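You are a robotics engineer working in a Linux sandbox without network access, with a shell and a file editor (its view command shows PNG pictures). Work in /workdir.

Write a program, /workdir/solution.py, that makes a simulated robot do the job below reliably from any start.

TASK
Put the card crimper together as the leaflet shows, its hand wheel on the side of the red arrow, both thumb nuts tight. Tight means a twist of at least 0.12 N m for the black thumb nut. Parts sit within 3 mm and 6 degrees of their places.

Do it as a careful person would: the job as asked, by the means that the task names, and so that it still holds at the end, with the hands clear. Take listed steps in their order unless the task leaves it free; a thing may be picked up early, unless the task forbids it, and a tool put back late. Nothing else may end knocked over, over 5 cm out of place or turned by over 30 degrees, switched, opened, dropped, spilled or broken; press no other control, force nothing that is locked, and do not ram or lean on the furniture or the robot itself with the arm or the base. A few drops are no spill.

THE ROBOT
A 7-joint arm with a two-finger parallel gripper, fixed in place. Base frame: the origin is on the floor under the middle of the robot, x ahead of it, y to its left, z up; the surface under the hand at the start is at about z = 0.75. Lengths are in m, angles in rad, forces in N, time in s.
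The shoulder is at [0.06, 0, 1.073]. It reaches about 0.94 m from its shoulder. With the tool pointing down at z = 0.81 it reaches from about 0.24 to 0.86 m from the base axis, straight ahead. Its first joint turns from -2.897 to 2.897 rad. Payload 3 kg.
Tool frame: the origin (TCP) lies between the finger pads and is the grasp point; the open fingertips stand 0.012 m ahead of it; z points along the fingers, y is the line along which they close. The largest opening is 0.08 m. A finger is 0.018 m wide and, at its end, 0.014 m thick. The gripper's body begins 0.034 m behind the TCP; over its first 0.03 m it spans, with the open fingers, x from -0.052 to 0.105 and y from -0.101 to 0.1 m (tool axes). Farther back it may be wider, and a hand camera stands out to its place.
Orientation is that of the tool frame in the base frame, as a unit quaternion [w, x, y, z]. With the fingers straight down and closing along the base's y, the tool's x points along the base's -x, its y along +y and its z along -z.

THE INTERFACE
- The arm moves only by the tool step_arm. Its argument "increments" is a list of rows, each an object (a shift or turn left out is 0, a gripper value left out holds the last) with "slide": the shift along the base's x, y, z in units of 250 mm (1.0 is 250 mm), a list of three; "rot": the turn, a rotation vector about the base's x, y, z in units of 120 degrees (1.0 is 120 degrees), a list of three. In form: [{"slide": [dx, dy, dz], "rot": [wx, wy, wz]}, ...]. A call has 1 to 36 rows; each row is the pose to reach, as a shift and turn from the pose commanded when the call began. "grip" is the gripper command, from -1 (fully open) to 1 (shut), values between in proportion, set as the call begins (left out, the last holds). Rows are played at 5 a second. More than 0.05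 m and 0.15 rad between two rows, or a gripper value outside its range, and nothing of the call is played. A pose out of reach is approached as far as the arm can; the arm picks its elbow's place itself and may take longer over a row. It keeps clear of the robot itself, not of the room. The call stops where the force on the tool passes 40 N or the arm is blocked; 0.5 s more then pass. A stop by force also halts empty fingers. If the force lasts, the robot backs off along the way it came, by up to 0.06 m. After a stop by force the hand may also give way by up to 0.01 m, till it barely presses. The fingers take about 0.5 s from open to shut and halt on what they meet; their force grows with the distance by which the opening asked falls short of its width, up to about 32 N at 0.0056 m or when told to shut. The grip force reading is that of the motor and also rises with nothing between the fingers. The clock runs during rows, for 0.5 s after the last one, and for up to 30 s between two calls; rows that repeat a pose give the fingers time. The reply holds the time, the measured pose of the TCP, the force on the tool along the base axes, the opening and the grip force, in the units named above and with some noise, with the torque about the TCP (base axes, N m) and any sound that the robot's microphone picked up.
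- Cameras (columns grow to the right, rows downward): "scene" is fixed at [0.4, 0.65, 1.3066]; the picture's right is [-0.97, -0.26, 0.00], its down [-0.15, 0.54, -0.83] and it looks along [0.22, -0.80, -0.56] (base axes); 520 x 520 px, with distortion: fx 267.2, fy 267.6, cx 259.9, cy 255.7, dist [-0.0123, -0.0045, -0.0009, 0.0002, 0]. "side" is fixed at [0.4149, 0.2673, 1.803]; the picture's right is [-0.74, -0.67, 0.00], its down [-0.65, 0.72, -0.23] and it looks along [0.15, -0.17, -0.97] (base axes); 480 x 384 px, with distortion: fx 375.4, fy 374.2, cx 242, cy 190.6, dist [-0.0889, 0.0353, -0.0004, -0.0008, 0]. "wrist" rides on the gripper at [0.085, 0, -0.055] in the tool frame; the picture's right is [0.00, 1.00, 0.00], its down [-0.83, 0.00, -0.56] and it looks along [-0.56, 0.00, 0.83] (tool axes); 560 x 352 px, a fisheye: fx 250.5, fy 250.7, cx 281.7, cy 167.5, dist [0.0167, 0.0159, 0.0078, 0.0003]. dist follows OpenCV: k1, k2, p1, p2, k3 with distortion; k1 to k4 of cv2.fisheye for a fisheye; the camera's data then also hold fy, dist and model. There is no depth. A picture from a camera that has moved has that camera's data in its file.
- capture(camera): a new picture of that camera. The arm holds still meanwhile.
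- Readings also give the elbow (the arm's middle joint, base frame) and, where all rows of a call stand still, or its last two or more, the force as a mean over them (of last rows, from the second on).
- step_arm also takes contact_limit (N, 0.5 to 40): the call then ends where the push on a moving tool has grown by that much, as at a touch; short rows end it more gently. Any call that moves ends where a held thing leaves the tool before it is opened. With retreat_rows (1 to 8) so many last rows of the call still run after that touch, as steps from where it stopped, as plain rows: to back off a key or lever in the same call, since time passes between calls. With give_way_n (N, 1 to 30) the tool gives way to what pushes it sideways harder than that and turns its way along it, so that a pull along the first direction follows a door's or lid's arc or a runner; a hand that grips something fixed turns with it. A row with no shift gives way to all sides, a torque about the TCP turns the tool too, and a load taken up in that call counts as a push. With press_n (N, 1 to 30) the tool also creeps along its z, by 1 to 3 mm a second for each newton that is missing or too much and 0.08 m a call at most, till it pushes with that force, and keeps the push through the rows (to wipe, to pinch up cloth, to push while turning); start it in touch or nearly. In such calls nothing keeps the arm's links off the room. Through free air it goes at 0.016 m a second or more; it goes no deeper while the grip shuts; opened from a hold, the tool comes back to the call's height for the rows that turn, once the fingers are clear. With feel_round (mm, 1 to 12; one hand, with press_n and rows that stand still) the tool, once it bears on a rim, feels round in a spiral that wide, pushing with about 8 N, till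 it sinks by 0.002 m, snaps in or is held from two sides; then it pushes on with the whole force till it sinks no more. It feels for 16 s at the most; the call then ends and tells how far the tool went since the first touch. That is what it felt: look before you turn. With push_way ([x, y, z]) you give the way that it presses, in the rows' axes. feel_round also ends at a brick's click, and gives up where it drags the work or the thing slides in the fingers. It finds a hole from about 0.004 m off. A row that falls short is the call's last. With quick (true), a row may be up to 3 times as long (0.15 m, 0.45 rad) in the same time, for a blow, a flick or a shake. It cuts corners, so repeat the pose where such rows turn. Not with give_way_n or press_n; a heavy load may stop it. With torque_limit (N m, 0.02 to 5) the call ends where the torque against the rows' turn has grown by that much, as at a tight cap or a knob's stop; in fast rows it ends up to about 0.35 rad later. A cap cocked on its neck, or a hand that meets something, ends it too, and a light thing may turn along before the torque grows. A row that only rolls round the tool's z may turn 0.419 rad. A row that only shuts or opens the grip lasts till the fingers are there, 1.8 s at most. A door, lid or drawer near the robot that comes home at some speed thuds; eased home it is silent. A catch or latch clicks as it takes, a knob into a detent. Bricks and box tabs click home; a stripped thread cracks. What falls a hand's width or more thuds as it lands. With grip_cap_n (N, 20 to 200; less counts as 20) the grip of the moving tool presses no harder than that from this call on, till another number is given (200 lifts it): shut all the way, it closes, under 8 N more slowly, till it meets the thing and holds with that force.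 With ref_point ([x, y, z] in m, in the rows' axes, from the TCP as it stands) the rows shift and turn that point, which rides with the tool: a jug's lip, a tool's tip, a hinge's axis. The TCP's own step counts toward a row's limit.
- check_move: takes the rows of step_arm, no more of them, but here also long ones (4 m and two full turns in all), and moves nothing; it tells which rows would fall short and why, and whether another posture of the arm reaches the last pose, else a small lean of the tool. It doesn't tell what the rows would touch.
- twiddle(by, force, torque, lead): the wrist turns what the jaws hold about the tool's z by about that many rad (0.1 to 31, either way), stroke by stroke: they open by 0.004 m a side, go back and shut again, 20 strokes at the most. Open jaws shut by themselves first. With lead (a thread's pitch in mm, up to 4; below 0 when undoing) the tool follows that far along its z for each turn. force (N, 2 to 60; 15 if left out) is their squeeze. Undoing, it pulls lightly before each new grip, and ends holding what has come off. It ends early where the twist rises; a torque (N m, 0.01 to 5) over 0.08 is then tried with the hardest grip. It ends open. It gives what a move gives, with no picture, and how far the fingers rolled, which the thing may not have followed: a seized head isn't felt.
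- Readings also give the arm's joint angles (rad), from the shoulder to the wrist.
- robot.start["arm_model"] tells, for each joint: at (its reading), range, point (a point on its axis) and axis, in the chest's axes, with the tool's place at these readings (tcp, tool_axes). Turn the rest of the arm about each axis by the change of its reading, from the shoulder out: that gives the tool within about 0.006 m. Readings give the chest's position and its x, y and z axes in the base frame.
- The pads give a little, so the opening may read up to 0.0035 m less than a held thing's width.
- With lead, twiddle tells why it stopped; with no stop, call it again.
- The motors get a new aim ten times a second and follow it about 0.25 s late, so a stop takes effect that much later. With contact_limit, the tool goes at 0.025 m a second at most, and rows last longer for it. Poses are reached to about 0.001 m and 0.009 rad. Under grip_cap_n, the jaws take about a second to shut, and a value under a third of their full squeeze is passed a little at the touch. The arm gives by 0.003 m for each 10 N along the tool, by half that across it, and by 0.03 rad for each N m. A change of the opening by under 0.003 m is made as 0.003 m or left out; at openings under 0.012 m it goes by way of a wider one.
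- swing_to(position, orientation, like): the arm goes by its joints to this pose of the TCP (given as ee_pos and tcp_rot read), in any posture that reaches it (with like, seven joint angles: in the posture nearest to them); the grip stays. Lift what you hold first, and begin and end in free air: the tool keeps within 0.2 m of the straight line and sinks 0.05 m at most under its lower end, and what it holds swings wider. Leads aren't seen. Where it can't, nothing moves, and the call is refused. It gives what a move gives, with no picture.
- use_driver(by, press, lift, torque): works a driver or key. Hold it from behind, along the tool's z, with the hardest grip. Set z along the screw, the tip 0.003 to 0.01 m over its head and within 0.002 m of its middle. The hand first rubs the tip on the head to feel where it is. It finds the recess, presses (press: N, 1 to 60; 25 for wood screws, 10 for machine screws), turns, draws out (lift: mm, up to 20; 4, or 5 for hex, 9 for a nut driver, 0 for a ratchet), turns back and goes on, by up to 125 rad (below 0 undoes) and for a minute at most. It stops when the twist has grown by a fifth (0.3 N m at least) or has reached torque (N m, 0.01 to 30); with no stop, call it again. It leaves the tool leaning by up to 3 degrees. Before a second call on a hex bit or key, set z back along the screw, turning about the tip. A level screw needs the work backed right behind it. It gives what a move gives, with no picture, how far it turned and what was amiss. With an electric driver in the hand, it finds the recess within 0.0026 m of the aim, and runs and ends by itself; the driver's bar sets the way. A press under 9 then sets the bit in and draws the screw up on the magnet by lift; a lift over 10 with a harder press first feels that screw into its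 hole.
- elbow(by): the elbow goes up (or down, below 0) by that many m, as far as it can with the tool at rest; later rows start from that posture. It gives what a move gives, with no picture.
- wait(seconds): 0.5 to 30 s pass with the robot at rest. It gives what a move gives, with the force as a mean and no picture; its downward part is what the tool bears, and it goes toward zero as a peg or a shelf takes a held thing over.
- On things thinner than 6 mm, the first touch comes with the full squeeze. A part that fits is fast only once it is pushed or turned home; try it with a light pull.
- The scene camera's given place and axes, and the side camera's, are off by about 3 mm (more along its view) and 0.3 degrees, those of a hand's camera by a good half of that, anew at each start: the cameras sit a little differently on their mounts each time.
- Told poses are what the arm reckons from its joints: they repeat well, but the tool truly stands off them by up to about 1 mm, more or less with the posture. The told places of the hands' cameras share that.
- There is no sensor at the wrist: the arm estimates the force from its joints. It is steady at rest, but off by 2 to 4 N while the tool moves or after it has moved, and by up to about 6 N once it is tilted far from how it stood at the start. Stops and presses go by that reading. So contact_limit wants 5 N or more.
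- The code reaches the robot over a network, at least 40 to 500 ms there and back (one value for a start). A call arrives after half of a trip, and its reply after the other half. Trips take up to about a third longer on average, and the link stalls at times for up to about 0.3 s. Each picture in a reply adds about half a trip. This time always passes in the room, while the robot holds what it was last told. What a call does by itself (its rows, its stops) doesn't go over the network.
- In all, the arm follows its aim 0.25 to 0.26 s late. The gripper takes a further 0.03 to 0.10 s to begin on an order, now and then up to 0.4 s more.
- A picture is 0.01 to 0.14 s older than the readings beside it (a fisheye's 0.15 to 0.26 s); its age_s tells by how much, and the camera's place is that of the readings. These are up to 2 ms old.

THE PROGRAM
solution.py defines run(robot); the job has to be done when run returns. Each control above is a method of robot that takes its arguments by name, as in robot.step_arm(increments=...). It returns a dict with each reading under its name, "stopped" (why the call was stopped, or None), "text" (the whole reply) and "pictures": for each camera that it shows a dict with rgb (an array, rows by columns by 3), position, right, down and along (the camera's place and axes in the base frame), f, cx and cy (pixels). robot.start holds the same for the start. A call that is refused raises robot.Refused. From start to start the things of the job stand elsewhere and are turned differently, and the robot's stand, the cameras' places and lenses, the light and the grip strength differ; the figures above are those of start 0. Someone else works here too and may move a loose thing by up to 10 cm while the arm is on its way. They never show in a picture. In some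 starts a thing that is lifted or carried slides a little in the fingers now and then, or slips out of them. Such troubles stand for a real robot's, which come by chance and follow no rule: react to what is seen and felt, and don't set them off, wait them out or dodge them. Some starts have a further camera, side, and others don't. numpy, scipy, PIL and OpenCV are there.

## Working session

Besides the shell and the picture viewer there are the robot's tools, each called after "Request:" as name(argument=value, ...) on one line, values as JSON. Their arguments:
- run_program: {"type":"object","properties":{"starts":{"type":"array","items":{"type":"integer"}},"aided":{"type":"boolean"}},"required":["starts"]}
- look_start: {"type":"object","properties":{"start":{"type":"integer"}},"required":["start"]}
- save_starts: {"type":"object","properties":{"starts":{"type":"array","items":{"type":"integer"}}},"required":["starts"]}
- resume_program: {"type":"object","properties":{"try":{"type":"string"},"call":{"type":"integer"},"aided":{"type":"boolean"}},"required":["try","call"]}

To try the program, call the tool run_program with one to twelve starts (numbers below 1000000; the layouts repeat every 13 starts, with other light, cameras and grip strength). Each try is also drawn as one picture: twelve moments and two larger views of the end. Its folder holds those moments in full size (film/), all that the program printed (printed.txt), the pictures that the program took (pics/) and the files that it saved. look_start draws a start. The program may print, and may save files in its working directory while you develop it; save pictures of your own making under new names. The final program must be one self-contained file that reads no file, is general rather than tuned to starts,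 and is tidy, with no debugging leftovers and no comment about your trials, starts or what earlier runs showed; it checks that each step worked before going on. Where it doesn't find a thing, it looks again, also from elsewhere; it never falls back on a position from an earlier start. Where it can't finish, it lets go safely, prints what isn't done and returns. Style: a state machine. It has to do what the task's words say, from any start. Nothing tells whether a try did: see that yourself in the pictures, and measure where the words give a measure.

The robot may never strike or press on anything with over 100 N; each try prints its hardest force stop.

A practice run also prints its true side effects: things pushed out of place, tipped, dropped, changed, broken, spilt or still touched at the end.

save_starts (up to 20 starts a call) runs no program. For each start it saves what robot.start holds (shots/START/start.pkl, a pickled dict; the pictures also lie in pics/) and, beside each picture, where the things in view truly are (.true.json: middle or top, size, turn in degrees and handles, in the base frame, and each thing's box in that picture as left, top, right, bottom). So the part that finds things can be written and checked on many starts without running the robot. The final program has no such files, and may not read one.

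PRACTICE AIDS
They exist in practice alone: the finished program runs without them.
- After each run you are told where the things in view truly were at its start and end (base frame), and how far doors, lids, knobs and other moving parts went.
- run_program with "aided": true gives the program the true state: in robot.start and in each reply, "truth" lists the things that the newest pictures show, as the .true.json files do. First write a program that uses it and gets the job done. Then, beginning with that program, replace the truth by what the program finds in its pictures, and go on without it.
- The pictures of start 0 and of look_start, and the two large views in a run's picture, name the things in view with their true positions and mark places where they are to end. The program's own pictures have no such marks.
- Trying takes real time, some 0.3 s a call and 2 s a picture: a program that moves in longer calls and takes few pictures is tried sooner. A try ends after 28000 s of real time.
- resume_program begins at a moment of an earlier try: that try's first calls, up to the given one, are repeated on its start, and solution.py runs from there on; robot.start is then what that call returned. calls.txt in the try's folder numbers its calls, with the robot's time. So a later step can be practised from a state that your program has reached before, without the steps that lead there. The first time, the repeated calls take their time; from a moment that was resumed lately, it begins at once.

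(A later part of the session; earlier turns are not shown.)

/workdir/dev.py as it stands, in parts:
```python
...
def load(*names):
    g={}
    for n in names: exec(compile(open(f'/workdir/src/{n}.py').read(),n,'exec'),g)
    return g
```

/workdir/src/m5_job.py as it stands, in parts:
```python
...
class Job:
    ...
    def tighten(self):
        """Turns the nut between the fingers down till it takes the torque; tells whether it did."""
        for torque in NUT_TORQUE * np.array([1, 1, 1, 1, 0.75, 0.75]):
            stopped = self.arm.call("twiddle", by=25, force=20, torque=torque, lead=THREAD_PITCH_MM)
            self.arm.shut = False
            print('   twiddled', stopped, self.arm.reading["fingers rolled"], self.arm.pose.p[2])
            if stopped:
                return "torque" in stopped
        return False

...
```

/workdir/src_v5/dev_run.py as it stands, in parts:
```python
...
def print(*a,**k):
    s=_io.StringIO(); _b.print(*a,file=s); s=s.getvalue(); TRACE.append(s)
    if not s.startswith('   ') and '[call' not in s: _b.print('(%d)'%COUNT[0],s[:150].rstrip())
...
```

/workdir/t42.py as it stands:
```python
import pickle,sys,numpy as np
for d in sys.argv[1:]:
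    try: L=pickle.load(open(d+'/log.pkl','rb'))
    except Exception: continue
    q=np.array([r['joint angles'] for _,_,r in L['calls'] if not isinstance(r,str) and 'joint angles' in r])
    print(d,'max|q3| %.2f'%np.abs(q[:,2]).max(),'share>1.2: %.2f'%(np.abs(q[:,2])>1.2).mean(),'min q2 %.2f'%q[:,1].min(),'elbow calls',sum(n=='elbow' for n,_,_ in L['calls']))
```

Request:
run_program(starts=[142,143,144,145,146,147,148,149,150,151,152,153])

```text
start 142: the program ran to its end; ended at 880 s after 311 calls; force stops 0; side effects: none; picture: runs/025_start142/film.png
truly, at the start (base frame, m): crimper frame middle [0.381, 0.458, 0.82], turned 82.0 degrees; hand wheel roller middle [0.33, 0.769, 0.785], turned -35.0 degrees; plain roller middle [0.134, 0.608, 0.768], turned 141.0 degrees; brass pressure block middle [0.71, 0.3, 0.773], turned -159.0 degrees; brass pressure block middle [0.594, 0.454, 0.773], turned 105.0 degrees; crimper bridge middle [0.704, 0.402, 0.771], turned -55.0 degrees; black thumb nut middle [0.614, 0.393, 0.766], turned 162.0 degrees; black thumb nut middle [0.666, 0.282, 0.766], turned 71.0 degrees
truly, at the end (base frame, m): crimper frame middle [0.38, 0.458, 0.82], turned 82.0 degrees; hand wheel roller middle [0.382, 0.469, 0.794], turned 82.0 degrees; plain roller middle [0.381, 0.459, 0.83], turned 82.0 degrees; brass pressure block middle [0.37, 0.389, 0.851], turned 82.0 degrees; brass pressure block middle [0.39, 0.528, 0.851], turned 82.0 degrees; crimper bridge middle [0.38, 0.457, 0.871], turned -98.0 degrees; black thumb nut middle [0.389, 0.386, 0.885], turned -165.0 degrees; black thumb nut middle [0.372, 0.53, 0.885], turned 172.0 degrees; roller cradle middle [0.306, 0.735, 0.769], turned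 -35.0 degrees; crimper leaflet middle [0.568, 0.792, 0.883], turned -42.0 degrees; bridge board middle [0.671, 0.379, 0.758], turned -55.0 degrees
(179) align: stopped in row 6: the held thing left the tool; the commanded pose is now the measured one
(311) The crimper is together and both thumb nuts are tight.

start 143: the program ran to its end; ended at 914 s after 316 calls; force stops 0; side effects: none; picture: runs/025_start143/film.png
truly, at the start (base frame, m): crimper frame middle [0.638, 0.068, 0.82], turned -9.0 degrees; hand wheel roller middle [0.758, 0.336, 0.785], turned -99.0 degrees; plain roller middle [0.619, 0.357, 0.774], turned -10.0 degrees; brass pressure block middle [0.685, -0.277, 0.773], turned 71.0 degrees; brass pressure block middle [0.723, -0.125, 0.773], turned -106.0 degrees; crimper bridge middle [0.778, -0.213, 0.771], turned -92.0 degrees; black thumb nut middle [0.626, -0.221, 0.758], turned 98.0 degrees; black thumb nut middle [0.659, -0.055, 0.758], turned -74.0 degrees; roller cradle middle [0.717, 0.344, 0.769], turned -99.0 degrees
truly, at the end (base frame, m): crimper frame middle [0.638, 0.068, 0.82], turned -9.0 degrees; hand wheel roller middle [0.649, 0.066, 0.794], turned -9.0 degrees; plain roller middle [0.639, 0.068, 0.83], turned -9.0 degrees; brass pressure block middle [0.569, 0.079, 0.851], turned 171.0 degrees; brass pressure block middle [0.707, 0.057, 0.851], turned -9.0 degrees; crimper bridge middle [0.638, 0.067, 0.871], turned 171.0 degrees; black thumb nut middle [0.566, 0.06, 0.885], turned -139.0 degrees; black thumb nut middle [0.71, 0.075, 0.885], turned -56.0 degrees; crimper leaflet middle [0.929, 0.185, 0.883], turned -91.0 degrees; roller cradle middle [0.717, 0.344, 0.769], turned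 -100.0 degrees; bridge board middle [0.738, -0.211, 0.758], turned -92.0 degrees
(89) pick: the plain roller has slipped out
(316) The crimper is together and both thumb nuts are tight.

start 144: the program ran to its end; ended at 869 s after 286 calls; force stops 0; side effects: none; picture: runs/025_start144/film.png
truly, at the start (base frame, m): crimper frame middle [0.474, -0.396, 0.82], turned -66.0 degrees; hand wheel roller middle [0.811, -0.214, 0.776], turned -8.0 degrees; plain roller middle [0.7, -0.113, 0.776], turned -128.0 degrees; brass pressure block middle [0.339, -0.549, 0.773], turned -140.0 degrees; brass pressure block middle [0.319, -0.591, 0.773], turned 140.0 degrees; crimper bridge middle [0.383, -0.626, 0.771], turned -132.0 degrees; black thumb nut middle [0.377, -0.506, 0.766], turned -132.0 degrees; black thumb nut middle [0.239, -0.594, 0.762], turned -175.0 degrees; roller cradle middle [0.721, -0.189, 0.769], turned -142.0 degrees
truly, at the end (base frame, m): crimper frame middle [0.474, -0.395, 0.82], turned -67.0 degrees; hand wheel roller middle [0.478, -0.406, 0.794], turned -67.0 degrees; plain roller middle [0.474, -0.395, 0.83], turned -67.0 degrees; brass pressure block middle [0.501, -0.46, 0.851], turned -67.0 degrees; brass pressure block middle [0.446, -0.332, 0.851], turned -67.0 degrees; crimper bridge middle [0.473, -0.396, 0.871], turned -67.0 degrees; black thumb nut middle [0.519, -0.452, 0.885], turned -139.0 degrees; black thumb nut middle [0.429, -0.339, 0.885], turned -120.0 degrees; crimper leaflet middle [0.638, -0.66, 0.883], turned -138.0 degrees; bridge board middle [0.354, -0.6, 0.758], turned -132.0 degrees; roller cradle middle [0.721, -0.189, 0.769], turned -142.0 degrees
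(286) The crimper is together and both thumb nuts are tight.

start 145: the program ran to its end; ended at 1082 s after 373 calls; force stops 0; side effects: none; picture: runs/025_start145/film.png
truly, at the start (base frame, m): crimper frame middle [0.64, 0.005, 0.82], turned -151.0 degrees; hand wheel roller middle [0.752, 0.358, 0.776], turned 47.0 degrees; plain roller middle [0.627, 0.309, 0.785], turned -92.0 degrees; brass pressure block middle [0.577, -0.259, 0.765], turned -82.0 degrees; brass pressure block middle [0.623, -0.248, 0.773], turned -82.0 degrees; crimper bridge middle [0.708, -0.22, 0.771], turned -90.0 degrees; black thumb nut middle [0.607, -0.142, 0.766], turned -135.0 degrees; black thumb nut middle [0.623, -0.305, 0.766], turned -90.0 degrees; bridge board middle [0.668, -0.22, 0.758], turned -90.0 degrees
truly, at the end (base frame, m): crimper frame middle [0.639, 0.006, 0.82], turned -151.0 degrees; hand wheel roller middle [0.63, 0.0, 0.794], turned -151.0 degrees; plain roller middle [0.64, 0.005, 0.83], turned -151.0 degrees; brass pressure block middle [0.7, 0.04, 0.851], turned 30.0 degrees; brass pressure block middle [0.579, -0.028, 0.851], turned 29.0 degrees; crimper bridge middle [0.639, 0.006, 0.871], turned -151.0 degrees; black thumb nut middle [0.588, -0.045, 0.885], turned -17.0 degrees; black thumb nut middle [0.691, 0.056, 0.885], turned -110.0 degrees; bridge board middle [0.668, -0.22, 0.758], turned -90.0 degrees; crimper leaflet middle [0.924, 0.005, 0.883], turned -92.0 degrees
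(162) pick: the brass block has moved
(239) align: stopped in row 6: the held thing left the tool; the commanded pose is now the measured one
(373) The crimper is together and both thumb nuts are tight.

start 146: the program ran to its end; ended at 1072 s after 332 calls; force stops 0; side effects: none; picture: runs/025_start146/film.png
truly, at the start (base frame, m): crimper frame middle [0.671, 0.196, 0.82], turned 91.0 degrees; hand wheel roller middle [0.721, 0.463, 0.785], turned -80.0 degrees; plain roller middle [0.598, 0.476, 0.776], turned 155.0 degrees; brass pressure block middle [0.568, -0.031, 0.759], turned -94.0 degrees; brass pressure block middle [0.668, -0.172, 0.773], turned 147.0 degrees; crimper bridge middle [0.727, -0.078, 0.771], turned -92.0 degrees; black thumb nut middle [0.684, 0.052, 0.758], turned 178.0 degrees; black thumb nut middle [0.648, 0.056, 0.763], turned -9.0 degrees; bridge board middle [0.687, -0.077, 0.758], turned -92.0 degrees
truly, at the end (base frame, m): crimper frame middle [0.671, 0.196, 0.82], turned 91.0 degrees; hand wheel roller middle [0.67, 0.206, 0.794], turned 91.0 degrees; plain roller middle [0.671, 0.196, 0.83], turned 91.0 degrees; brass pressure block middle [0.672, 0.125, 0.85], turned 91.0 degrees; brass pressure block middle [0.669, 0.265, 0.851], turned -89.0 degrees; crimper bridge middle [0.67, 0.196, 0.871], turned -89.0 degrees; black thumb nut middle [0.65, 0.266, 0.885], turned 27.0 degrees; black thumb nut middle [0.691, 0.126, 0.885], turned -127.0 degrees; roller cradle middle [0.679, 0.457, 0.769], turned -81.0 degrees; crimper leaflet middle [0.933, 0.172, 0.883], turned -91.0 degrees
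(64) align: the hand wheel roller has slipped out
(332) The crimper is together and both thumb nuts are tight.

start 147: the program ran to its end; ended at 968 s after 267 calls; force stops 0; side effects: none; picture: runs/025_start147/film.png
truly, at the start (base frame, m): crimper frame middle [0.565, 0.006, 0.82], turned 169.0 degrees; hand wheel roller middle [0.8, 0.203, 0.771], turned -84.0 degrees; plain roller middle [0.565, 0.244, 0.773], turned 32.0 degrees; brass pressure block middle [0.703, -0.391, 0.765], turned -52.0 degrees; brass pressure block middle [0.61, -0.204, 0.773], turned 114.0 degrees; crimper bridge middle [0.71, -0.25, 0.771], turned -94.0 degrees; black thumb nut middle [0.595, -0.254, 0.766], turned -67.0 degrees; black thumb nut middle [0.616, -0.302, 0.766], turned 80.0 degrees; roller cradle middle [0.667, 0.216, 0.769], turned -90.0 degrees
truly, at the end (base frame, m): crimper frame middle [0.564, 0.006, 0.82], turned 169.0 degrees; hand wheel roller middle [0.554, 0.008, 0.794], turned 169.0 degrees; plain roller middle [0.564, 0.007, 0.83], turned 169.0 degrees; brass pressure block middle [0.633, -0.007, 0.851], turned -11.0 degrees; brass pressure block middle [0.496, 0.02, 0.851], turned 169.0 degrees; crimper bridge middle [0.565, 0.007, 0.871], turned 169.0 degrees; black thumb nut middle [0.637, 0.011, 0.885], turned 92.0 degrees; black thumb nut middle [0.492, 0.001, 0.885], turned 22.0 degrees; roller cradle middle [0.667, 0.216, 0.769], turned -90.0 degrees; bridge board middle [0.67, -0.247, 0.758], turned -94.0 degrees
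(267) The crimper is together and both thumb nuts are tight.

start 148: the program ran to its end; ended at 1234 s after 433 calls; force stops 0; side effects: none; picture: runs/025_start148/film.png
truly, at the start (base frame, m): crimper frame middle [0.476, 0.608, 0.82], turned 62.0 degrees; hand wheel roller middle [0.318, 0.842, 0.785], turned -67.0 degrees; plain roller middle [0.223, 0.786, 0.776], turned -100.0 degrees; brass pressure block middle [0.579, 0.337, 0.762], turned 40.0 degrees; brass pressure block middle [0.596, 0.424, 0.773], turned -137.0 degrees; crimper bridge middle [0.656, 0.486, 0.771], turned -45.0 degrees; black thumb nut middle [0.56, 0.498, 0.766], turned -164.0 degrees; black thumb nut middle [0.661, 0.385, 0.766], turned 79.0 degrees; bridge board middle [0.628, 0.458, 0.758], turned -45.0 degrees
truly, at the end (base frame, m): crimper frame middle [0.454, 0.575, 0.82], turned 62.0 degrees; hand wheel roller middle [0.459, 0.586, 0.794], turned 62.0 degrees; plain roller middle [0.455, 0.576, 0.83], turned -118.0 degrees; brass pressure block middle [0.421, 0.514, 0.851], turned -118.0 degrees; brass pressure block middle [0.487, 0.638, 0.851], turned 62.0 degrees; crimper bridge middle [0.454, 0.576, 0.871], turned -118.0 degrees; black thumb nut middle [0.47, 0.646, 0.885], turned 159.0 degrees; black thumb nut middle [0.438, 0.505, 0.885], turned 127.0 degrees; crimper leaflet middle [0.642, 0.803, 0.883], turned -44.0 degrees; bridge board middle [0.628, 0.458, 0.758], turned -45.0 degrees; roller cradle middle [0.278, 0.826, 0.769], turned -67.0 degrees
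(165) align: stopped in row 7: the held thing left the tool; the commanded pose is now the measured one
(272) pick: the brass block has slipped out
(433) The crimper is together and both thumb nuts are tight.

start 149: the program ran to its end; ended at 950 s after 269 calls; force stops 0; side effects: none; picture: runs/025_start149/film.png
truly, at the start (base frame, m): crimper frame middle [0.57, 0.005, 0.82], turned -15.0 degrees; hand wheel roller middle [0.725, 0.233, 0.785], turned -96.0 degrees; plain roller middle [0.642, 0.252, 0.785], turned -96.0 degrees; brass pressure block middle [0.701, -0.151, 0.765], turned 1.0 degrees; brass pressure block middle [0.645, -0.309, 0.773], turned 18.0 degrees; crimper bridge middle [0.712, -0.312, 0.771], turned -111.0 degrees; black thumb nut middle [0.662, -0.203, 0.766], turned -111.0 degrees; black thumb nut middle [0.574, -0.312, 0.76], turned 139.0 degrees
truly, at the end (base frame, m): crimper frame middle [0.57, 0.006, 0.82], turned -15.0 degrees; hand wheel roller middle [0.58, 0.003, 0.794], turned -15.0 degrees; plain roller middle [0.57, 0.005, 0.83], turned -15.0 degrees; brass pressure block middle [0.502, 0.024, 0.851], turned -15.0 degrees; brass pressure block middle [0.637, -0.013, 0.851], turned -15.0 degrees; crimper bridge middle [0.569, 0.005, 0.871], turned -15.0 degrees; black thumb nut middle [0.642, 0.006, 0.885], turned 116.0 degrees; black thumb nut middle [0.497, 0.006, 0.885], turned -123.0 degrees; crimper leaflet middle [0.915, -0.039, 0.883], turned -92.0 degrees; roller cradle middle [0.683, 0.238, 0.769], turned -96.0 degrees; bridge board middle [0.675, -0.298, 0.758], turned -111.0 degrees
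(269) The crimper is together and both thumb nuts are tight.

start 150: the program ran to its end; ended at 883 s after 260 calls; force stops 0; side effects: none; picture: runs/025_start150/film.png
truly, at the start (base frame, m): crimper frame middle [0.422, 0.475, 0.82], turned -21.0 degrees; hand wheel roller middle [0.329, 0.765, 0.785], turned -57.0 degrees; plain roller middle [0.116, 0.663, 0.768], turned -64.0 degrees; brass pressure block middle [0.676, 0.305, 0.773], turned -54.0 degrees; brass pressure block middle [0.622, 0.262, 0.765], turned 32.0 degrees; crimper bridge middle [0.722, 0.37, 0.771], turned -51.0 degrees; black thumb nut middle [0.607, 0.325, 0.766], turned -51.0 degrees; black thumb nut middle [0.729, 0.269, 0.766], turned 32.0 degrees
truly, at the end (base frame, m): crimper frame middle [0.422, 0.474, 0.82], turned -22.0 degrees; hand wheel roller middle [0.433, 0.469, 0.794], turned -22.0 degrees; plain roller middle [0.422, 0.475, 0.83], turned -22.0 degrees; brass pressure block middle [0.357, 0.5, 0.851], turned -22.0 degrees; brass pressure block middle [0.487, 0.447, 0.851], turned -22.0 degrees; crimper bridge middle [0.422, 0.474, 0.871], turned -22.0 degrees; black thumb nut middle [0.494, 0.465, 0.885], turned 81.0 degrees; black thumb nut middle [0.35, 0.483, 0.885], turned 118.0 degrees; crimper leaflet middle [0.627, 0.745, 0.883], turned -44.0 degrees; bridge board middle [0.69, 0.345, 0.758], turned -51.0 degrees
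(260) The crimper is together and both thumb nuts are tight.

start 151: the program ran to its end; ended at 951 s after 304 calls; force stops 0; side effects: none; picture: runs/025_start151/film.png
truly, at the start (base frame, m): crimper frame middle [0.669, 0.202, 0.82], turned -114.0 degrees; hand wheel roller middle [0.725, 0.451, 0.785], turned -94.0 degrees; plain roller middle [0.594, 0.511, 0.775], turned -180.0 degrees; brass pressure block middle [0.739, -0.188, 0.765], turned -59.0 degrees; brass pressure block middle [0.652, -0.11, 0.773], turned 37.0 degrees; crimper bridge middle [0.708, -0.07, 0.771], turned -90.0 degrees; black thumb nut middle [0.608, 0.055, 0.763], turned 174.0 degrees; black thumb nut middle [0.575, -0.052, 0.76], turned 3.0 degrees
truly, at the end (base frame, m): crimper frame middle [0.669, 0.202, 0.82], turned -114.0 degrees; hand wheel roller middle [0.665, 0.193, 0.794], turned -114.0 degrees; plain roller middle [0.669, 0.202, 0.83], turned 66.0 degrees; brass pressure block middle [0.697, 0.266, 0.851], turned -114.0 degrees; brass pressure block middle [0.64, 0.138, 0.851], turned 66.0 degrees; crimper bridge middle [0.668, 0.203, 0.871], turned 66.0 degrees; black thumb nut middle [0.68, 0.274, 0.885], turned -114.0 degrees; black thumb nut middle [0.657, 0.13, 0.885], turned 173.0 degrees; bridge board middle [0.669, -0.069, 0.758], turned -90.0 degrees; crimper leaflet middle [0.917, 0.267, 0.883], turned -87.0 degrees; roller cradle middle [0.683, 0.455, 0.769], turned -94.0 degrees
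(304) The crimper is together and both thumb nuts are tight.

start 152: the program ran to its end; ended at 1022 s after 366 calls; force stops 0; side effects: none; picture: runs/025_start152/film.png
truly, at the start (base frame, m): crimper frame middle [0.61, 0.05, 0.82], turned -98.0 degrees; hand wheel roller middle [0.721, 0.346, 0.785], turned -81.0 degrees; plain roller middle [0.637, 0.344, 0.785], turned -81.0 degrees; brass pressure block middle [0.546, -0.221, 0.759], turned -94.0 degrees; brass pressure block middle [0.645, -0.256, 0.773], turned 155.0 degrees; crimper bridge middle [0.708, -0.22, 0.771], turned -90.0 degrees; black thumb nut middle [0.639, -0.132, 0.766], turned -96.0 degrees; black thumb nut middle [0.579, -0.308, 0.76], turned 134.0 degrees; bridge board middle [0.668, -0.22, 0.758], turned -90.0 degrees
truly, at the end (base frame, m): crimper frame middle [0.61, 0.049, 0.82], turned -97.0 degrees; hand wheel roller middle [0.608, 0.039, 0.794], turned -98.0 degrees; plain roller middle [0.61, 0.05, 0.83], turned -97.0 degrees; brass pressure block middle [0.619, 0.119, 0.851], turned -97.0 degrees; brass pressure block middle [0.601, -0.02, 0.851], turned 83.0 degrees; crimper bridge middle [0.611, 0.05, 0.871], turned 82.0 degrees; black thumb nut middle [0.62, -0.022, 0.885], turned -77.0 degrees; black thumb nut middle [0.6, 0.121, 0.885], turned -122.0 degrees; crimper leaflet middle [0.877, -0.007, 0.883], turned -92.0 degrees; bridge board middle [0.668, -0.22, 0.758], turned -90.0 degrees
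(227) pick: the thumb nut has moved
(298) align: stopped in row 5: the held thing left the tool; the commanded pose is now the measured one
(366) The crimper is together and both thumb nuts are tight.

start 153: the program ran to its end; ended at 828 s after 285 calls; force stops 0; side effects: none; picture: runs/025_start153/film.png
truly, at the start (base frame, m): crimper frame middle [0.545, 0.117, 0.82], turned 91.0 degrees; hand wheel roller middle [0.714, 0.413, 0.785], turned -94.0 degrees; plain roller middle [0.631, 0.43, 0.785], turned -94.0 degrees; brass pressure block middle [0.587, -0.137, 0.773], turned 141.0 degrees; brass pressure block middle [0.762, -0.113, 0.765], turned 78.0 degrees; crimper bridge middle [0.702, -0.138, 0.771], turned -89.0 degrees; black thumb nut middle [0.638, -0.022, 0.761], turned 19.0 degrees; black thumb nut middle [0.62, -0.188, 0.766], turned -129.0 degrees; roller cradle middle [0.672, 0.417, 0.769], turned -94.0 degrees
truly, at the end (base frame, m): crimper frame middle [0.543, 0.117, 0.82], turned 92.0 degrees; hand wheel roller middle [0.543, 0.127, 0.794], turned 92.0 degrees; plain roller middle [0.543, 0.118, 0.83], turned -88.0 degrees; brass pressure block middle [0.541, 0.187, 0.851], turned 92.0 degrees; brass pressure block middle [0.545, 0.048, 0.851], turned 92.0 degrees; crimper bridge middle [0.542, 0.117, 0.871], turned -88.0 degrees; black thumb nut middle [0.564, 0.048, 0.885], turned 40.0 degrees; black thumb nut middle [0.522, 0.187, 0.885], turned 19.0 degrees; roller cradle middle [0.672, 0.417, 0.769], turned -94.0 degrees
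(285) The crimper is together and both thumb nuts are tight.
```

```bash
cd /workdir; rm -rf src_v5; cp -r src src_v5; python3 t42.py runs/025*; for d in runs/025*; do echo -n "$d "; grep "twiddled" $d/trace.txt | sed 's/the twist at the wrist rose to the torque asked for/T/; s/   twiddled //' | awk '{printf "%s:%.1f ",$1,$2}'; echo; done; grep -ho "heard: [a-z ,]*" runs/02[35]*/trace.txt | sort | uniq -c; python3 - <<'EOF'
import pickle
L=pickle.load(open('/workdir/runs/025_start150/log.pkl','rb'))
for n,kw,r in L['calls']:
    if n=='twiddle' and r['stopped']: print(kw,r['text'],'\n')
EOF
```

```text
runs/025_start142 max|q3| 0.89 share>1.2: 0.00 min q2 -0.14 elbow calls 4
runs/025_start143 max|q3| 0.91 share>1.2: 0.00 min q2 -0.33 elbow calls 5
runs/025_start144 max|q3| 0.83 share>1.2: 0.00 min q2 -0.43 elbow calls 2
runs/025_start145 max|q3| 1.04 share>1.2: 0.00 min q2 -0.46 elbow calls 3
runs/025_start146 max|q3| 0.88 share>1.2: 0.00 min q2 -0.58 elbow calls 3
runs/025_start147 max|q3| 0.74 share>1.2: 0.00 min q2 -0.40 elbow calls 2
runs/025_start148 max|q3| 0.86 share>1.2: 0.00 min q2 -0.04 elbow calls 4
runs/025_start149 max|q3| 1.32 share>1.2: 0.02 min q2 -0.64 elbow calls 7
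runs/025_start150 max|q3| 0.80 share>1.2: 0.00 min q2 -0.43 elbow calls 1
runs/025_start151 max|q3| 0.92 share>1.2: 0.00 min q2 -0.35 elbow calls 0
runs/025_start152 max|q3| 1.26 share>1.2: 0.01 min q2 -0.51 elbow calls 1
runs/025_start153 max|q3| 0.90 share>1.2: 0.00 min q2 -0.17 elbow calls 1
runs/025_start142 None:19.4 None:15.7 T:2.5 None:18.0 None:15.7 T:3.8 T:0.0 
runs/025_start143 None:19.2 None:15.7 T:2.4 None:19.0 None:15.7 T:2.5 T:0.0 
runs/025_start144 None:18.9 None:15.7 T:2.6 None:18.9 T:18.4 T:0.0 
runs/025_start145 None:20.1 None:15.7 T:2.1 None:17.6 None:15.7 T:4.1 T:0.0 
runs/025_start146 None:16.4 None:18.9 T:2.6 None:18.5 None:15.7 T:3.9 T:0.4 
runs/025_start147 None:18.7 None:15.7 T:3.2 None:16.2 None:16.2 T:5.1 T:0.0 
runs/025_start148 None:19.2 None:15.7 T:2.6 None:17.3 None:15.7 T:4.7 T:0.3 
runs/025_start149 None:17.6 None:15.9 T:4.2 None:18.2 None:15.7 T:3.8 T:0.2 
runs/025_start150 None:20.4 None:15.7 T:1.6 None:18.7 None:15.7 T:2.6 T:0.0 
runs/025_start151 None:21.1 None:15.5 T:1.1 None:17.8 None:15.7 T:4.3 T:0.0 
runs/025_start152 None:20.4 T:17.1 None:18.3 None:18.7 T:0.4 T:0.0 
runs/025_start153 None:19.9 None:15.7 T:2.2 None:18.2 None:15.7 T:4.5 T:0.3 
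{'by': 25, 'force': 20, 'torque': np.float64(0.25), 'lead': 1.0} t: 642.5
ee_pos: [0.4944, 0.4659, 0.8926]
tcp_rot: [-0.001, -0.473, 0.881, 0.0]
wrist_force: [0.1, 0.0, -1.3]
mean force: [0.11, 0.0, -1.23]
ft_torque: [0.12, 0.02, -0.04]
finger_gap: 0.0398
gripper_force: 0.0
joint angles: [0.777, 0.485, 0.047, 1.874, -0.03, 0.784, -0.147]
elbow: [0.2139, 0.1572, 1.3139]
chest position: [-0.0001, -0.0001, 1.0728]
chest axes: [[1.0, 0.0, 0.0], [0.0, 1.0, 0.0], [0.0, 0.0, 1.0]]
fingers rolled: 1.641
strokes: 3
stopped: the twist at the wrist rose to the torque asked for 

{'by': 25, 'force': 20, 'torque': np.float64(0.25), 'lead': 1.0} t: 847.1
ee_pos: [0.3505, 0.4833, 0.8909]
tcp_rot: [-0.003, -0.03, 1.0, -0.004]
wrist_force: [1.3, -0.3, -0.3]
mean force: [1.36, -0.38, -0.29]
ft_torque: [0.13, 0.1, -0.04]
finger_gap: 0.0408
gripper_force: 0.1
joint angles: [0.759, 0.321, 0.271, 2.162, -0.134, 0.682, 1.063]
elbow: [0.172, 0.1369, 1.348]
chest position: [-0.0001, -0.0001, 1.0728]
chest axes: [[1.0, 0.0, 0.0], [0.0, 1.0, 0.0], [0.0, 0.0, 1.0]]
fingers rolled: 2.601
strokes: 3
stopped: the twist at the wrist rose to the torque asked for 

{'by': 25, 'force': 20, 'torque': np.float64(0.25), 'lead': 1.0} t: 878.2
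ee_pos: [0.4942, 0.4655, 0.8928]
tcp_rot: [0.002, -0.486, 0.874, 0.001]
wrist_force: [-1.1, -3.2, 0.6]
mean force: [-1.11, -3.17, 0.6]
ft_torque: [0.34, -0.19, -0.05]
finger_gap: 0.0406
gripper_force: 0.2
joint angles: [0.55, 0.501, 0.291, 1.88, -0.195, 0.784, -0.072]
elbow: [0.2361, 0.136, 1.312]
chest position: [-0.0001, -0.0001, 1.0728]
chest axes: [[1.0, 0.0, 0.0], [0.0, 1.0, 0.0], [0.0, 0.0, 1.0]]
fingers rolled: 0.035
strokes: 2
stopped: the twist at the wrist rose to the torque asked for 
```

View /workdir/runs/025_start152/film.png

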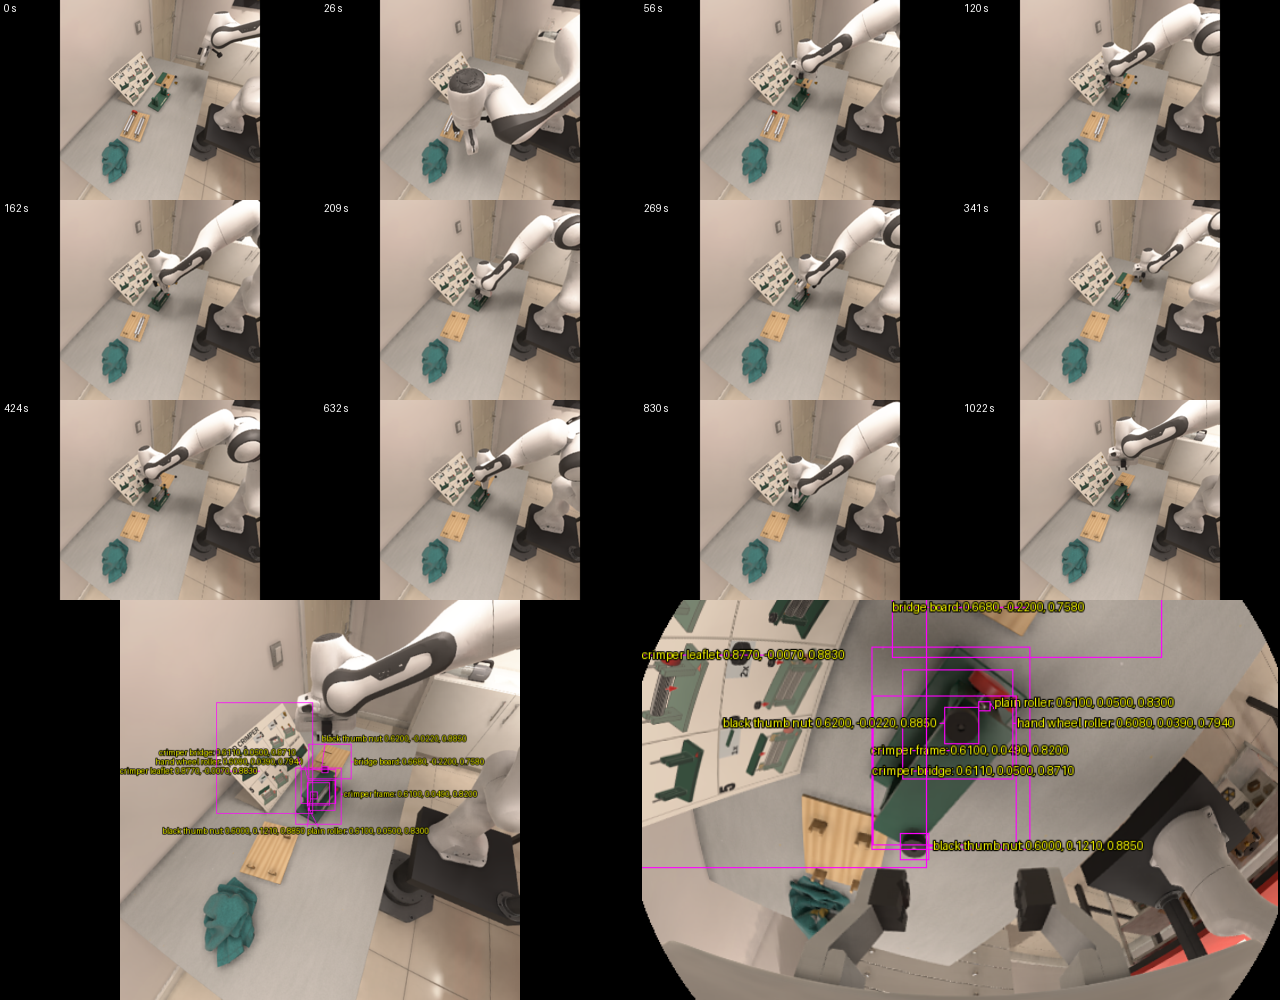

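Request:
run_program(starts=[154,155,156,157,158,159,160,161,162,163,164,165])

```text
start 154: the program ran to its end; ended at 1239 s after 394 calls; force stops 0; side effects: none; picture: runs/026_start154/film.png
truly, at the start (base frame, m): crimper frame middle [0.609, 0.1, 0.82], turned 102.0 degrees; hand wheel roller middle [0.708, 0.39, 0.785], turned -89.0 degrees; plain roller middle [0.623, 0.399, 0.785], turned -89.0 degrees; brass pressure block middle [0.546, -0.155, 0.759], turned 69.0 degrees; brass pressure block middle [0.681, -0.322, 0.759], turned 10.0 degrees; crimper bridge middle [0.707, -0.173, 0.771], turned -92.0 degrees; black thumb nut middle [0.629, -0.144, 0.766], turned -165.0 degrees; black thumb nut middle [0.589, -0.254, 0.766], turned -122.0 degrees
truly, at the end (base frame, m): crimper frame middle [0.608, 0.1, 0.82], turned 102.0 degrees; hand wheel roller middle [0.606, 0.111, 0.794], turned 102.0 degrees; plain roller middle [0.608, 0.099, 0.83], turned -78.0 degrees; brass pressure block middle [0.623, 0.032, 0.851], turned -78.0 degrees; brass pressure block middle [0.594, 0.169, 0.851], turned 102.0 degrees; crimper bridge middle [0.609, 0.1, 0.871], turned -78.0 degrees; black thumb nut middle [0.575, 0.165, 0.885], turned 27.0 degrees; black thumb nut middle [0.641, 0.036, 0.885], turned 117.0 degrees; roller cradle middle [0.666, 0.39, 0.769], turned -89.0 degrees; crimper leaflet middle [0.882, -0.015, 0.883], turned -94.0 degrees
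(119) pick: the brass block has slipped out
(216) set_down: stopped in row 11: the held thing left the tool; the commanded pose is now the measured one
(394) The crimper is together and both thumb nuts are tight.

start 155: the program ran to its end; ended at 1326 s after 494 calls; force stops 0; side effects: none; picture: runs/026_start155/film.png
truly, at the start (base frame, m): crimper frame middle [0.381, 0.458, 0.82], turned 82.0 degrees; hand wheel roller middle [0.33, 0.769, 0.785], turned -35.0 degrees; plain roller middle [0.134, 0.608, 0.768], turned 141.0 degrees; brass pressure block middle [0.71, 0.3, 0.773], turned -159.0 degrees; brass pressure block middle [0.594, 0.454, 0.773], turned 105.0 degrees; crimper bridge middle [0.704, 0.402, 0.771], turned -55.0 degrees; black thumb nut middle [0.614, 0.393, 0.766], turned 162.0 degrees; black thumb nut middle [0.666, 0.282, 0.766], turned 71.0 degrees; roller cradle middle [0.306, 0.735, 0.769], turned -35.0 degrees
truly, at the end (base frame, m): crimper frame middle [0.38, 0.457, 0.82], turned 82.0 degrees; hand wheel roller middle [0.381, 0.468, 0.794], turned 82.0 degrees; plain roller middle [0.38, 0.457, 0.829], turned 82.0 degrees; brass pressure block middle [0.389, 0.526, 0.851], turned -98.0 degrees; brass pressure block middle [0.371, 0.388, 0.85], turned -98.0 degrees; crimper bridge middle [0.38, 0.456, 0.87], turned -98.0 degrees; black thumb nut middle [0.37, 0.529, 0.885], turned 70.0 degrees; black thumb nut middle [0.389, 0.385, 0.885], turned -34.0 degrees; roller cradle middle [0.306, 0.735, 0.769], turned -35.0 degrees; crimper leaflet middle [0.568, 0.792, 0.883], turned -42.0 degrees; bridge board middle [0.671, 0.379, 0.758], turned -55.0 degrees
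(147) pick: the brass block has slipped out
(229) align: stopped in row 17: the held thing left the tool; the commanded pose is now the measured one
(269) examine: the brass block is not where it was seen
(425) align: stopped in row 8: the held thing left the tool; the commanded pose is now the measured one
(494) The crimper is together and both thumb nuts are tight.

start 156: the program ran to its end; ended at 1168 s after 409 calls; force stops 0; side effects: none; picture: runs/026_start156/film.png
truly, at the start (base frame, m): crimper frame middle [0.638, 0.068, 0.82], turned -9.0 degrees; hand wheel roller middle [0.758, 0.336, 0.785], turned -100.0 degrees; plain roller middle [0.619, 0.357, 0.774], turned -10.0 degrees; brass pressure block middle [0.684, -0.278, 0.773], turned 71.0 degrees; brass pressure block middle [0.723, -0.125, 0.773], turned -106.0 degrees; crimper bridge middle [0.778, -0.213, 0.771], turned -92.0 degrees; black thumb nut middle [0.626, -0.221, 0.758], turned 98.0 degrees; black thumb nut middle [0.659, -0.055, 0.758], turned -74.0 degrees
truly, at the end (base frame, m): crimper frame middle [0.639, 0.068, 0.82], turned -9.0 degrees; hand wheel roller middle [0.649, 0.066, 0.794], turned -9.0 degrees; plain roller middle [0.638, 0.069, 0.83], turned -9.0 degrees; brass pressure block middle [0.708, 0.056, 0.851], turned 171.0 degrees; brass pressure block middle [0.57, 0.079, 0.851], turned 171.0 degrees; crimper bridge middle [0.638, 0.067, 0.871], turned -9.0 degrees; black thumb nut middle [0.566, 0.061, 0.885], turned -159.0 degrees; black thumb nut middle [0.711, 0.075, 0.885], turned -76.0 degrees; crimper leaflet middle [0.929, 0.185, 0.883], turned -91.0 degrees; roller cradle middle [0.717, 0.344, 0.769], turned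 -100.0 degrees; bridge board middle [0.738, -0.212, 0.758], turned -92.0 degrees
(121) align: stopped in row 22: the held thing left the tool; the commanded pose is now the measured one
(163) examine: the brass block is not where it was seen
(409) The crimper is together and both thumb nuts are tight.

start 157: the program ran to its end; ended at 884 s after 289 calls; force stops 0; side effects: none; picture: runs/026_start157/film.png
truly, at the start (base frame, m): crimper frame middle [0.474, -0.396, 0.82], turned -66.0 degrees; hand wheel roller middle [0.811, -0.214, 0.776], turned -8.0 degrees; plain roller middle [0.7, -0.113, 0.776], turned -128.0 degrees; brass pressure block middle [0.339, -0.549, 0.773], turned -140.0 degrees; brass pressure block middle [0.319, -0.591, 0.773], turned 140.0 degrees; crimper bridge middle [0.383, -0.626, 0.771], turned -132.0 degrees; black thumb nut middle [0.377, -0.506, 0.766], turned -132.0 degrees; black thumb nut middle [0.239, -0.594, 0.762], turned -175.0 degrees; roller cradle middle [0.721, -0.189, 0.769], turned -142.0 degrees
truly, at the end (base frame, m): crimper frame middle [0.474, -0.396, 0.82], turned -66.0 degrees; hand wheel roller middle [0.478, -0.406, 0.794], turned -67.0 degrees; plain roller middle [0.475, -0.396, 0.83], turned -66.0 degrees; brass pressure block middle [0.502, -0.46, 0.851], turned -67.0 degrees; brass pressure block middle [0.446, -0.332, 0.851], turned -66.0 degrees; crimper bridge middle [0.474, -0.395, 0.871], turned -67.0 degrees; black thumb nut middle [0.519, -0.452, 0.885], turned -85.0 degrees; black thumb nut middle [0.428, -0.339, 0.885], turned -39.0 degrees; crimper leaflet middle [0.638, -0.66, 0.883], turned -138.0 degrees; bridge board middle [0.354, -0.6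, 0.758], turned -132.0 degrees; roller cradle middle [0.721, -0.189, 0.769], turned -142.0 degrees
(289) The crimper is together and both thumb nuts are tight.

start 158: the program ran to its end; ended at 851 s after 269 calls; force stops 0; side effects: none; picture: runs/026_start158/film.png
truly, at the start (base frame, m): crimper frame middle [0.64, 0.005, 0.82], turned -151.0 degrees; hand wheel roller middle [0.752, 0.358, 0.776], turned 47.0 degrees; plain roller middle [0.627, 0.309, 0.785], turned -92.0 degrees; brass pressure block middle [0.577, -0.259, 0.765], turned -82.0 degrees; brass pressure block middle [0.623, -0.248, 0.773], turned -82.0 degrees; crimper bridge middle [0.708, -0.22, 0.771], turned -90.0 degrees; black thumb nut middle [0.607, -0.142, 0.766], turned -135.0 degrees; black thumb nut middle [0.623, -0.305, 0.766], turned -90.0 degrees; roller cradle middle [0.669, 0.298, 0.769], turned -92.0 degrees; bridge board middle [0.668, -0.22, 0.758], turned -90.0 degrees
truly, at the end (base frame, m): crimper frame middle [0.639, 0.006, 0.82], turned -151.0 degrees; hand wheel roller middle [0.63, 0.0, 0.794], turned -151.0 degrees; plain roller middle [0.639, 0.005, 0.83], turned -151.0 degrees; brass pressure block middle [0.701, 0.04, 0.851], turned 29.0 degrees; brass pressure block middle [0.578, -0.028, 0.851], turned -151.0 degrees; crimper bridge middle [0.639, 0.006, 0.871], turned -151.0 degrees; black thumb nut middle [0.691, 0.057, 0.885], turned -83.0 degrees; black thumb nut middle [0.588, -0.045, 0.885], turned -152.0 degrees; bridge board middle [0.668, -0.22, 0.758], turned -90.0 degrees; crimper leaflet middle [0.924, 0.005, 0.883], turned -92.0 degrees
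(269) The crimper is together and both thumb nuts are tight.

start 159: the program ran to its end; ended at 1067 s after 338 calls; force stops 0; side effects: none; picture: runs/026_start159/film.png
truly, at the start (base frame, m): crimper frame middle [0.671, 0.196, 0.82], turned 91.0 degrees; hand wheel roller middle [0.721, 0.463, 0.785], turned -80.0 degrees; plain roller middle [0.598, 0.476, 0.776], turned 155.0 degrees; brass pressure block middle [0.568, -0.031, 0.759], turned -94.0 degrees; brass pressure block middle [0.668, -0.172, 0.773], turned 147.0 degrees; crimper bridge middle [0.727, -0.078, 0.771], turned -92.0 degrees; black thumb nut middle [0.684, 0.052, 0.758], turned 178.0 degrees; black thumb nut middle [0.648, 0.056, 0.763], turned -9.0 degrees; roller cradle middle [0.679, 0.457, 0.769], turned -80.0 degrees
truly, at the end (base frame, m): crimper frame middle [0.671, 0.196, 0.82], turned 91.0 degrees; hand wheel roller middle [0.671, 0.207, 0.794], turned 91.0 degrees; plain roller middle [0.671, 0.196, 0.83], turned -89.0 degrees; brass pressure block middle [0.673, 0.126, 0.851], turned -89.0 degrees; brass pressure block middle [0.671, 0.266, 0.851], turned -89.0 degrees; crimper bridge middle [0.672, 0.196, 0.871], turned -89.0 degrees; black thumb nut middle [0.651, 0.266, 0.885], turned 156.0 degrees; black thumb nut middle [0.691, 0.126, 0.885], turned 88.0 degrees; roller cradle middle [0.679, 0.457, 0.769], turned -80.0 degrees; crimper leaflet middle [0.933, 0.172, 0.883], turned -91.0 degrees
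(338) The crimper is together and both thumb nuts are tight.

start 160: the program ran to its end; ended at 1005 s after 305 calls; force stops 0; side effects: none; picture: runs/026_start160/film.png
truly, at the start (base frame, m): crimper frame middle [0.565, 0.007, 0.82], turned 169.0 degrees; hand wheel roller middle [0.8, 0.203, 0.771], turned -84.0 degrees; plain roller middle [0.564, 0.244, 0.773], turned 32.0 degrees; brass pressure block middle [0.703, -0.391, 0.765], turned -52.0 degrees; brass pressure block middle [0.61, -0.204, 0.773], turned 114.0 degrees; crimper bridge middle [0.71, -0.249, 0.771], turned -94.0 degrees; black thumb nut middle [0.596, -0.254, 0.766], turned -67.0 degrees; black thumb nut middle [0.616, -0.301, 0.766], turned 80.0 degrees
truly, at the end (base frame, m): crimper frame middle [0.564, 0.007, 0.82], turned 168.0 degrees; hand wheel roller middle [0.554, 0.009, 0.794], turned 169.0 degrees; plain roller middle [0.565, 0.007, 0.83], turned 168.0 degrees; brass pressure block middle [0.633, -0.008, 0.851], turned -11.0 degrees; brass pressure block middle [0.495, 0.02, 0.851], turned 168.0 degrees; crimper bridge middle [0.564, 0.007, 0.871], turned -12.0 degrees; black thumb nut middle [0.637, 0.011, 0.885], turned -103.0 degrees; black thumb nut middle [0.492, 0.002, 0.885], turned 131.0 degrees; roller cradle middle [0.667, 0.216, 0.769], turned -90.0 degrees; bridge board middle [0.67, -0.247, 0.758], turned -94.0 degrees
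(54) pick: the hand wheel roller has slipped out
(305) The crimper is together and both thumb nuts are tight.

start 161: the program ran to its end; ended at 951 s after 325 calls; force stops 0; side effects: none; picture: runs/026_start161/film.png
truly, at the start (base frame, m): crimper frame middle [0.476, 0.608, 0.82], turned 62.0 degrees; hand wheel roller middle [0.318, 0.842, 0.785], turned -67.0 degrees; plain roller middle [0.223, 0.786, 0.776], turned -100.0 degrees; brass pressure block middle [0.579, 0.337, 0.762], turned 40.0 degrees; brass pressure block middle [0.596, 0.424, 0.773], turned -137.0 degrees; crimper bridge middle [0.656, 0.486, 0.771], turned -45.0 degrees; black thumb nut middle [0.56, 0.498, 0.766], turned -164.0 degrees; black thumb nut middle [0.661, 0.385, 0.766], turned 79.0 degrees; bridge board middle [0.628, 0.458, 0.758], turned -45.0 degrees
truly, at the end (base frame, m): crimper frame middle [0.455, 0.579, 0.82], turned 63.0 degrees; hand wheel roller middle [0.46, 0.589, 0.794], turned 63.0 degrees; plain roller middle [0.454, 0.579, 0.83], turned -117.0 degrees; brass pressure block middle [0.423, 0.517, 0.851], turned -117.0 degrees; brass pressure block middle [0.487, 0.641, 0.851], turned -117.0 degrees; crimper bridge middle [0.455, 0.58, 0.871], turned -117.0 degrees; black thumb nut middle [0.47, 0.65, 0.885], turned 108.0 degrees; black thumb nut middle [0.44, 0.508, 0.885], turned -155.0 degrees; crimper leaflet middle [0.642, 0.803, 0.883], turned -44.0 degrees; bridge board middle [0.628, 0.458, 0.758], turned -45.0 degrees; roller cradle middle [0.278, 0.826, 0.769], turned -67.0 degrees
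(325) The crimper is together and both thumb nuts are tight.

start 162: the program ran to its end; ended at 908 s after 314 calls; force stops 0; side effects: none; picture: runs/026_start162/film.png
truly, at the start (base frame, m): crimper frame middle [0.57, 0.006, 0.82], turned -15.0 degrees; hand wheel roller middle [0.725, 0.233, 0.785], turned -96.0 degrees; plain roller middle [0.642, 0.253, 0.785], turned -96.0 degrees; brass pressure block middle [0.701, -0.151, 0.765], turned 1.0 degrees; brass pressure block middle [0.645, -0.308, 0.773], turned 18.0 degrees; crimper bridge middle [0.712, -0.312, 0.771], turned -111.0 degrees; black thumb nut middle [0.662, -0.203, 0.766], turned -111.0 degrees; black thumb nut middle [0.574, -0.312, 0.76], turned 139.0 degrees; roller cradle middle [0.683, 0.238, 0.769], turned -96.0 degrees; bridge board middle [0.674, -0.298, 0.758], turned -111.0 degrees; crimper leaflet middle [0.915, -0.039, 0.883], turned -92.0 degrees
truly, at the end (base frame, m): crimper frame middle [0.57, 0.006, 0.82], turned -15.0 degrees; hand wheel roller middle [0.58, 0.003, 0.794], turned -15.0 degrees; plain roller middle [0.57, 0.006, 0.83], turned -15.0 degrees; brass pressure block middle [0.638, -0.013, 0.851], turned 165.0 degrees; brass pressure block middle [0.502, 0.024, 0.851], turned -15.0 degrees; crimper bridge middle [0.57, 0.007, 0.871], turned -15.0 degrees; black thumb nut middle [0.642, 0.006, 0.885], turned -172.0 degrees; black thumb nut middle [0.497, 0.006, 0.885], turned -24.0 degrees; crimper leaflet middle [0.915, -0.039, 0.883], turned -92.0 degrees; roller cradle middle [0.683, 0.238, 0.769], turned -96.0 degrees; bridge board middle [0.674, -0.298, 0.758], turned -111.0 degrees
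(214) pick: the thumb nut has moved
(314) The crimper is together and both thumb nuts are tight.

start 163: the program ran to its end; ended at 1641 s after 540 calls; force stops 0; side effects: none; picture: runs/026_start163/film.png
truly, at the start (base frame, m): crimper frame middle [0.422, 0.475, 0.82], turned -21.0 degrees; hand wheel roller middle [0.329, 0.765, 0.785], turned -57.0 degrees; plain roller middle [0.116, 0.663, 0.768], turned -64.0 degrees; brass pressure block middle [0.676, 0.305, 0.773], turned -54.0 degrees; brass pressure block middle [0.622, 0.262, 0.765], turned 32.0 degrees; crimper bridge middle [0.722, 0.37, 0.771], turned -51.0 degrees; black thumb nut middle [0.607, 0.325, 0.766], turned -51.0 degrees; black thumb nut middle [0.729, 0.269, 0.766], turned 32.0 degrees
truly, at the end (base frame, m): crimper frame middle [0.422, 0.475, 0.82], turned -22.0 degrees; hand wheel roller middle [0.432, 0.472, 0.794], turned -21.0 degrees; plain roller middle [0.422, 0.474, 0.83], turned -22.0 degrees; brass pressure block middle [0.487, 0.449, 0.851], turned -22.0 degrees; brass pressure block middle [0.357, 0.501, 0.851], turned 158.0 degrees; crimper bridge middle [0.422, 0.474, 0.871], turned 159.0 degrees; black thumb nut middle [0.494, 0.467, 0.885], turned -22.0 degrees; black thumb nut middle [0.35, 0.483, 0.885], turned -23.0 degrees; crimper leaflet middle [0.627, 0.745, 0.883], turned -44.0 degrees; bridge board middle [0.69, 0.345, 0.758], turned -51.0 degrees
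(112) examine: the brass block is not where it was seen
(154) pick: the brass block has slipped out
(198) align: stopped in row 8: the held thing left the tool; the commanded pose is now the measured one
(292) align: stopped in row 10: the held thing left the tool; the commanded pose is now the measured one
(337) pick: the brass block has slipped out
(540) The crimper is together and both thumb nuts are tight.

start 164: the program ran to its end; ended at 1044 s after 300 calls; force stops 0; side effects: none; picture: runs/026_start164/film.png
truly, at the start (base frame, m): crimper frame middle [0.669, 0.202, 0.82], turned -114.0 degrees; hand wheel roller middle [0.725, 0.45, 0.785], turned -94.0 degrees; plain roller middle [0.595, 0.511, 0.775], turned -180.0 degrees; brass pressure block middle [0.739, -0.188, 0.765], turned -59.0 degrees; brass pressure block middle [0.652, -0.11, 0.773], turned 37.0 degrees; crimper bridge middle [0.708, -0.07, 0.771], turned -90.0 degrees; black thumb nut middle [0.608, 0.055, 0.763], turned 174.0 degrees; black thumb nut middle [0.575, -0.052, 0.76], turned 3.0 degrees
truly, at the end (base frame, m): crimper frame middle [0.669, 0.202, 0.82], turned -114.0 degrees; hand wheel roller middle [0.664, 0.192, 0.794], turned -114.0 degrees; plain roller middle [0.669, 0.201, 0.83], turned 66.0 degrees; brass pressure block middle [0.641, 0.137, 0.851], turned 66.0 degrees; brass pressure block middle [0.698, 0.266, 0.851], turned -114.0 degrees; crimper bridge middle [0.67, 0.201, 0.871], turned 66.0 degrees; black thumb nut middle [0.68, 0.274, 0.885], turned 95.0 degrees; black thumb nut middle [0.658, 0.13, 0.885], turned -22.0 degrees; bridge board middle [0.669, -0.069, 0.758], turned -90.0 degrees; crimper leaflet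 middle [0.917, 0.267, 0.883], turned -87.0 degrees; roller cradle middle [0.683, 0.454, 0.769], turned -94.0 degrees
(300) The crimper is together and both thumb nuts are tight.

start 165: the program ran to its end; ended at 1447 s after 532 calls; force stops 0; side effects: none; picture: runs/026_start165/film.png
truly, at the start (base frame, m): crimper frame middle [0.61, 0.05, 0.82], turned -97.0 degrees; hand wheel roller middle [0.721, 0.347, 0.785], turned -81.0 degrees; plain roller middle [0.636, 0.344, 0.785], turned -81.0 degrees; brass pressure block middle [0.546, -0.221, 0.759], turned -94.0 degrees; brass pressure block middle [0.645, -0.256, 0.773], turned 155.0 degrees; crimper bridge middle [0.708, -0.22, 0.771], turned -90.0 degrees; black thumb nut middle [0.639, -0.132, 0.766], turned -96.0 degrees; black thumb nut middle [0.579, -0.308, 0.76], turned 134.0 degrees; crimper leaflet middle [0.877, -0.006, 0.883], turned -92.0 degrees; bridge board middle [0.668, -0.22, 0.758], turned -90.0 degrees
truly, at the end (base frame, m): crimper frame middle [0.61, 0.05, 0.82], turned -97.0 degrees; hand wheel roller middle [0.608, 0.039, 0.794], turned -98.0 degrees; plain roller middle [0.61, 0.049, 0.83], turned -97.0 degrees; brass pressure block middle [0.618, 0.119, 0.851], turned -97.0 degrees; brass pressure block middle [0.6, -0.02, 0.851], turned -97.0 degrees; crimper bridge middle [0.609, 0.05, 0.871], turned -97.0 degrees; black thumb nut middle [0.619, -0.022, 0.885], turned 2.0 degrees; black thumb nut middle [0.6, 0.121, 0.885], turned 159.0 degrees; crimper leaflet middle [0.877, -0.006, 0.883], turned -92.0 degrees; bridge board middle [0.668, -0.22, 0.758], turned -90.0 degrees
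(149) set_down: stopped in row 18: the held thing left the tool; the commanded pose is now the measured one
(245) align: stopped in row 9: the held thing left the tool; the commanded pose is now the measured one
(532) The crimper is together and both thumb nuts are tight.
```

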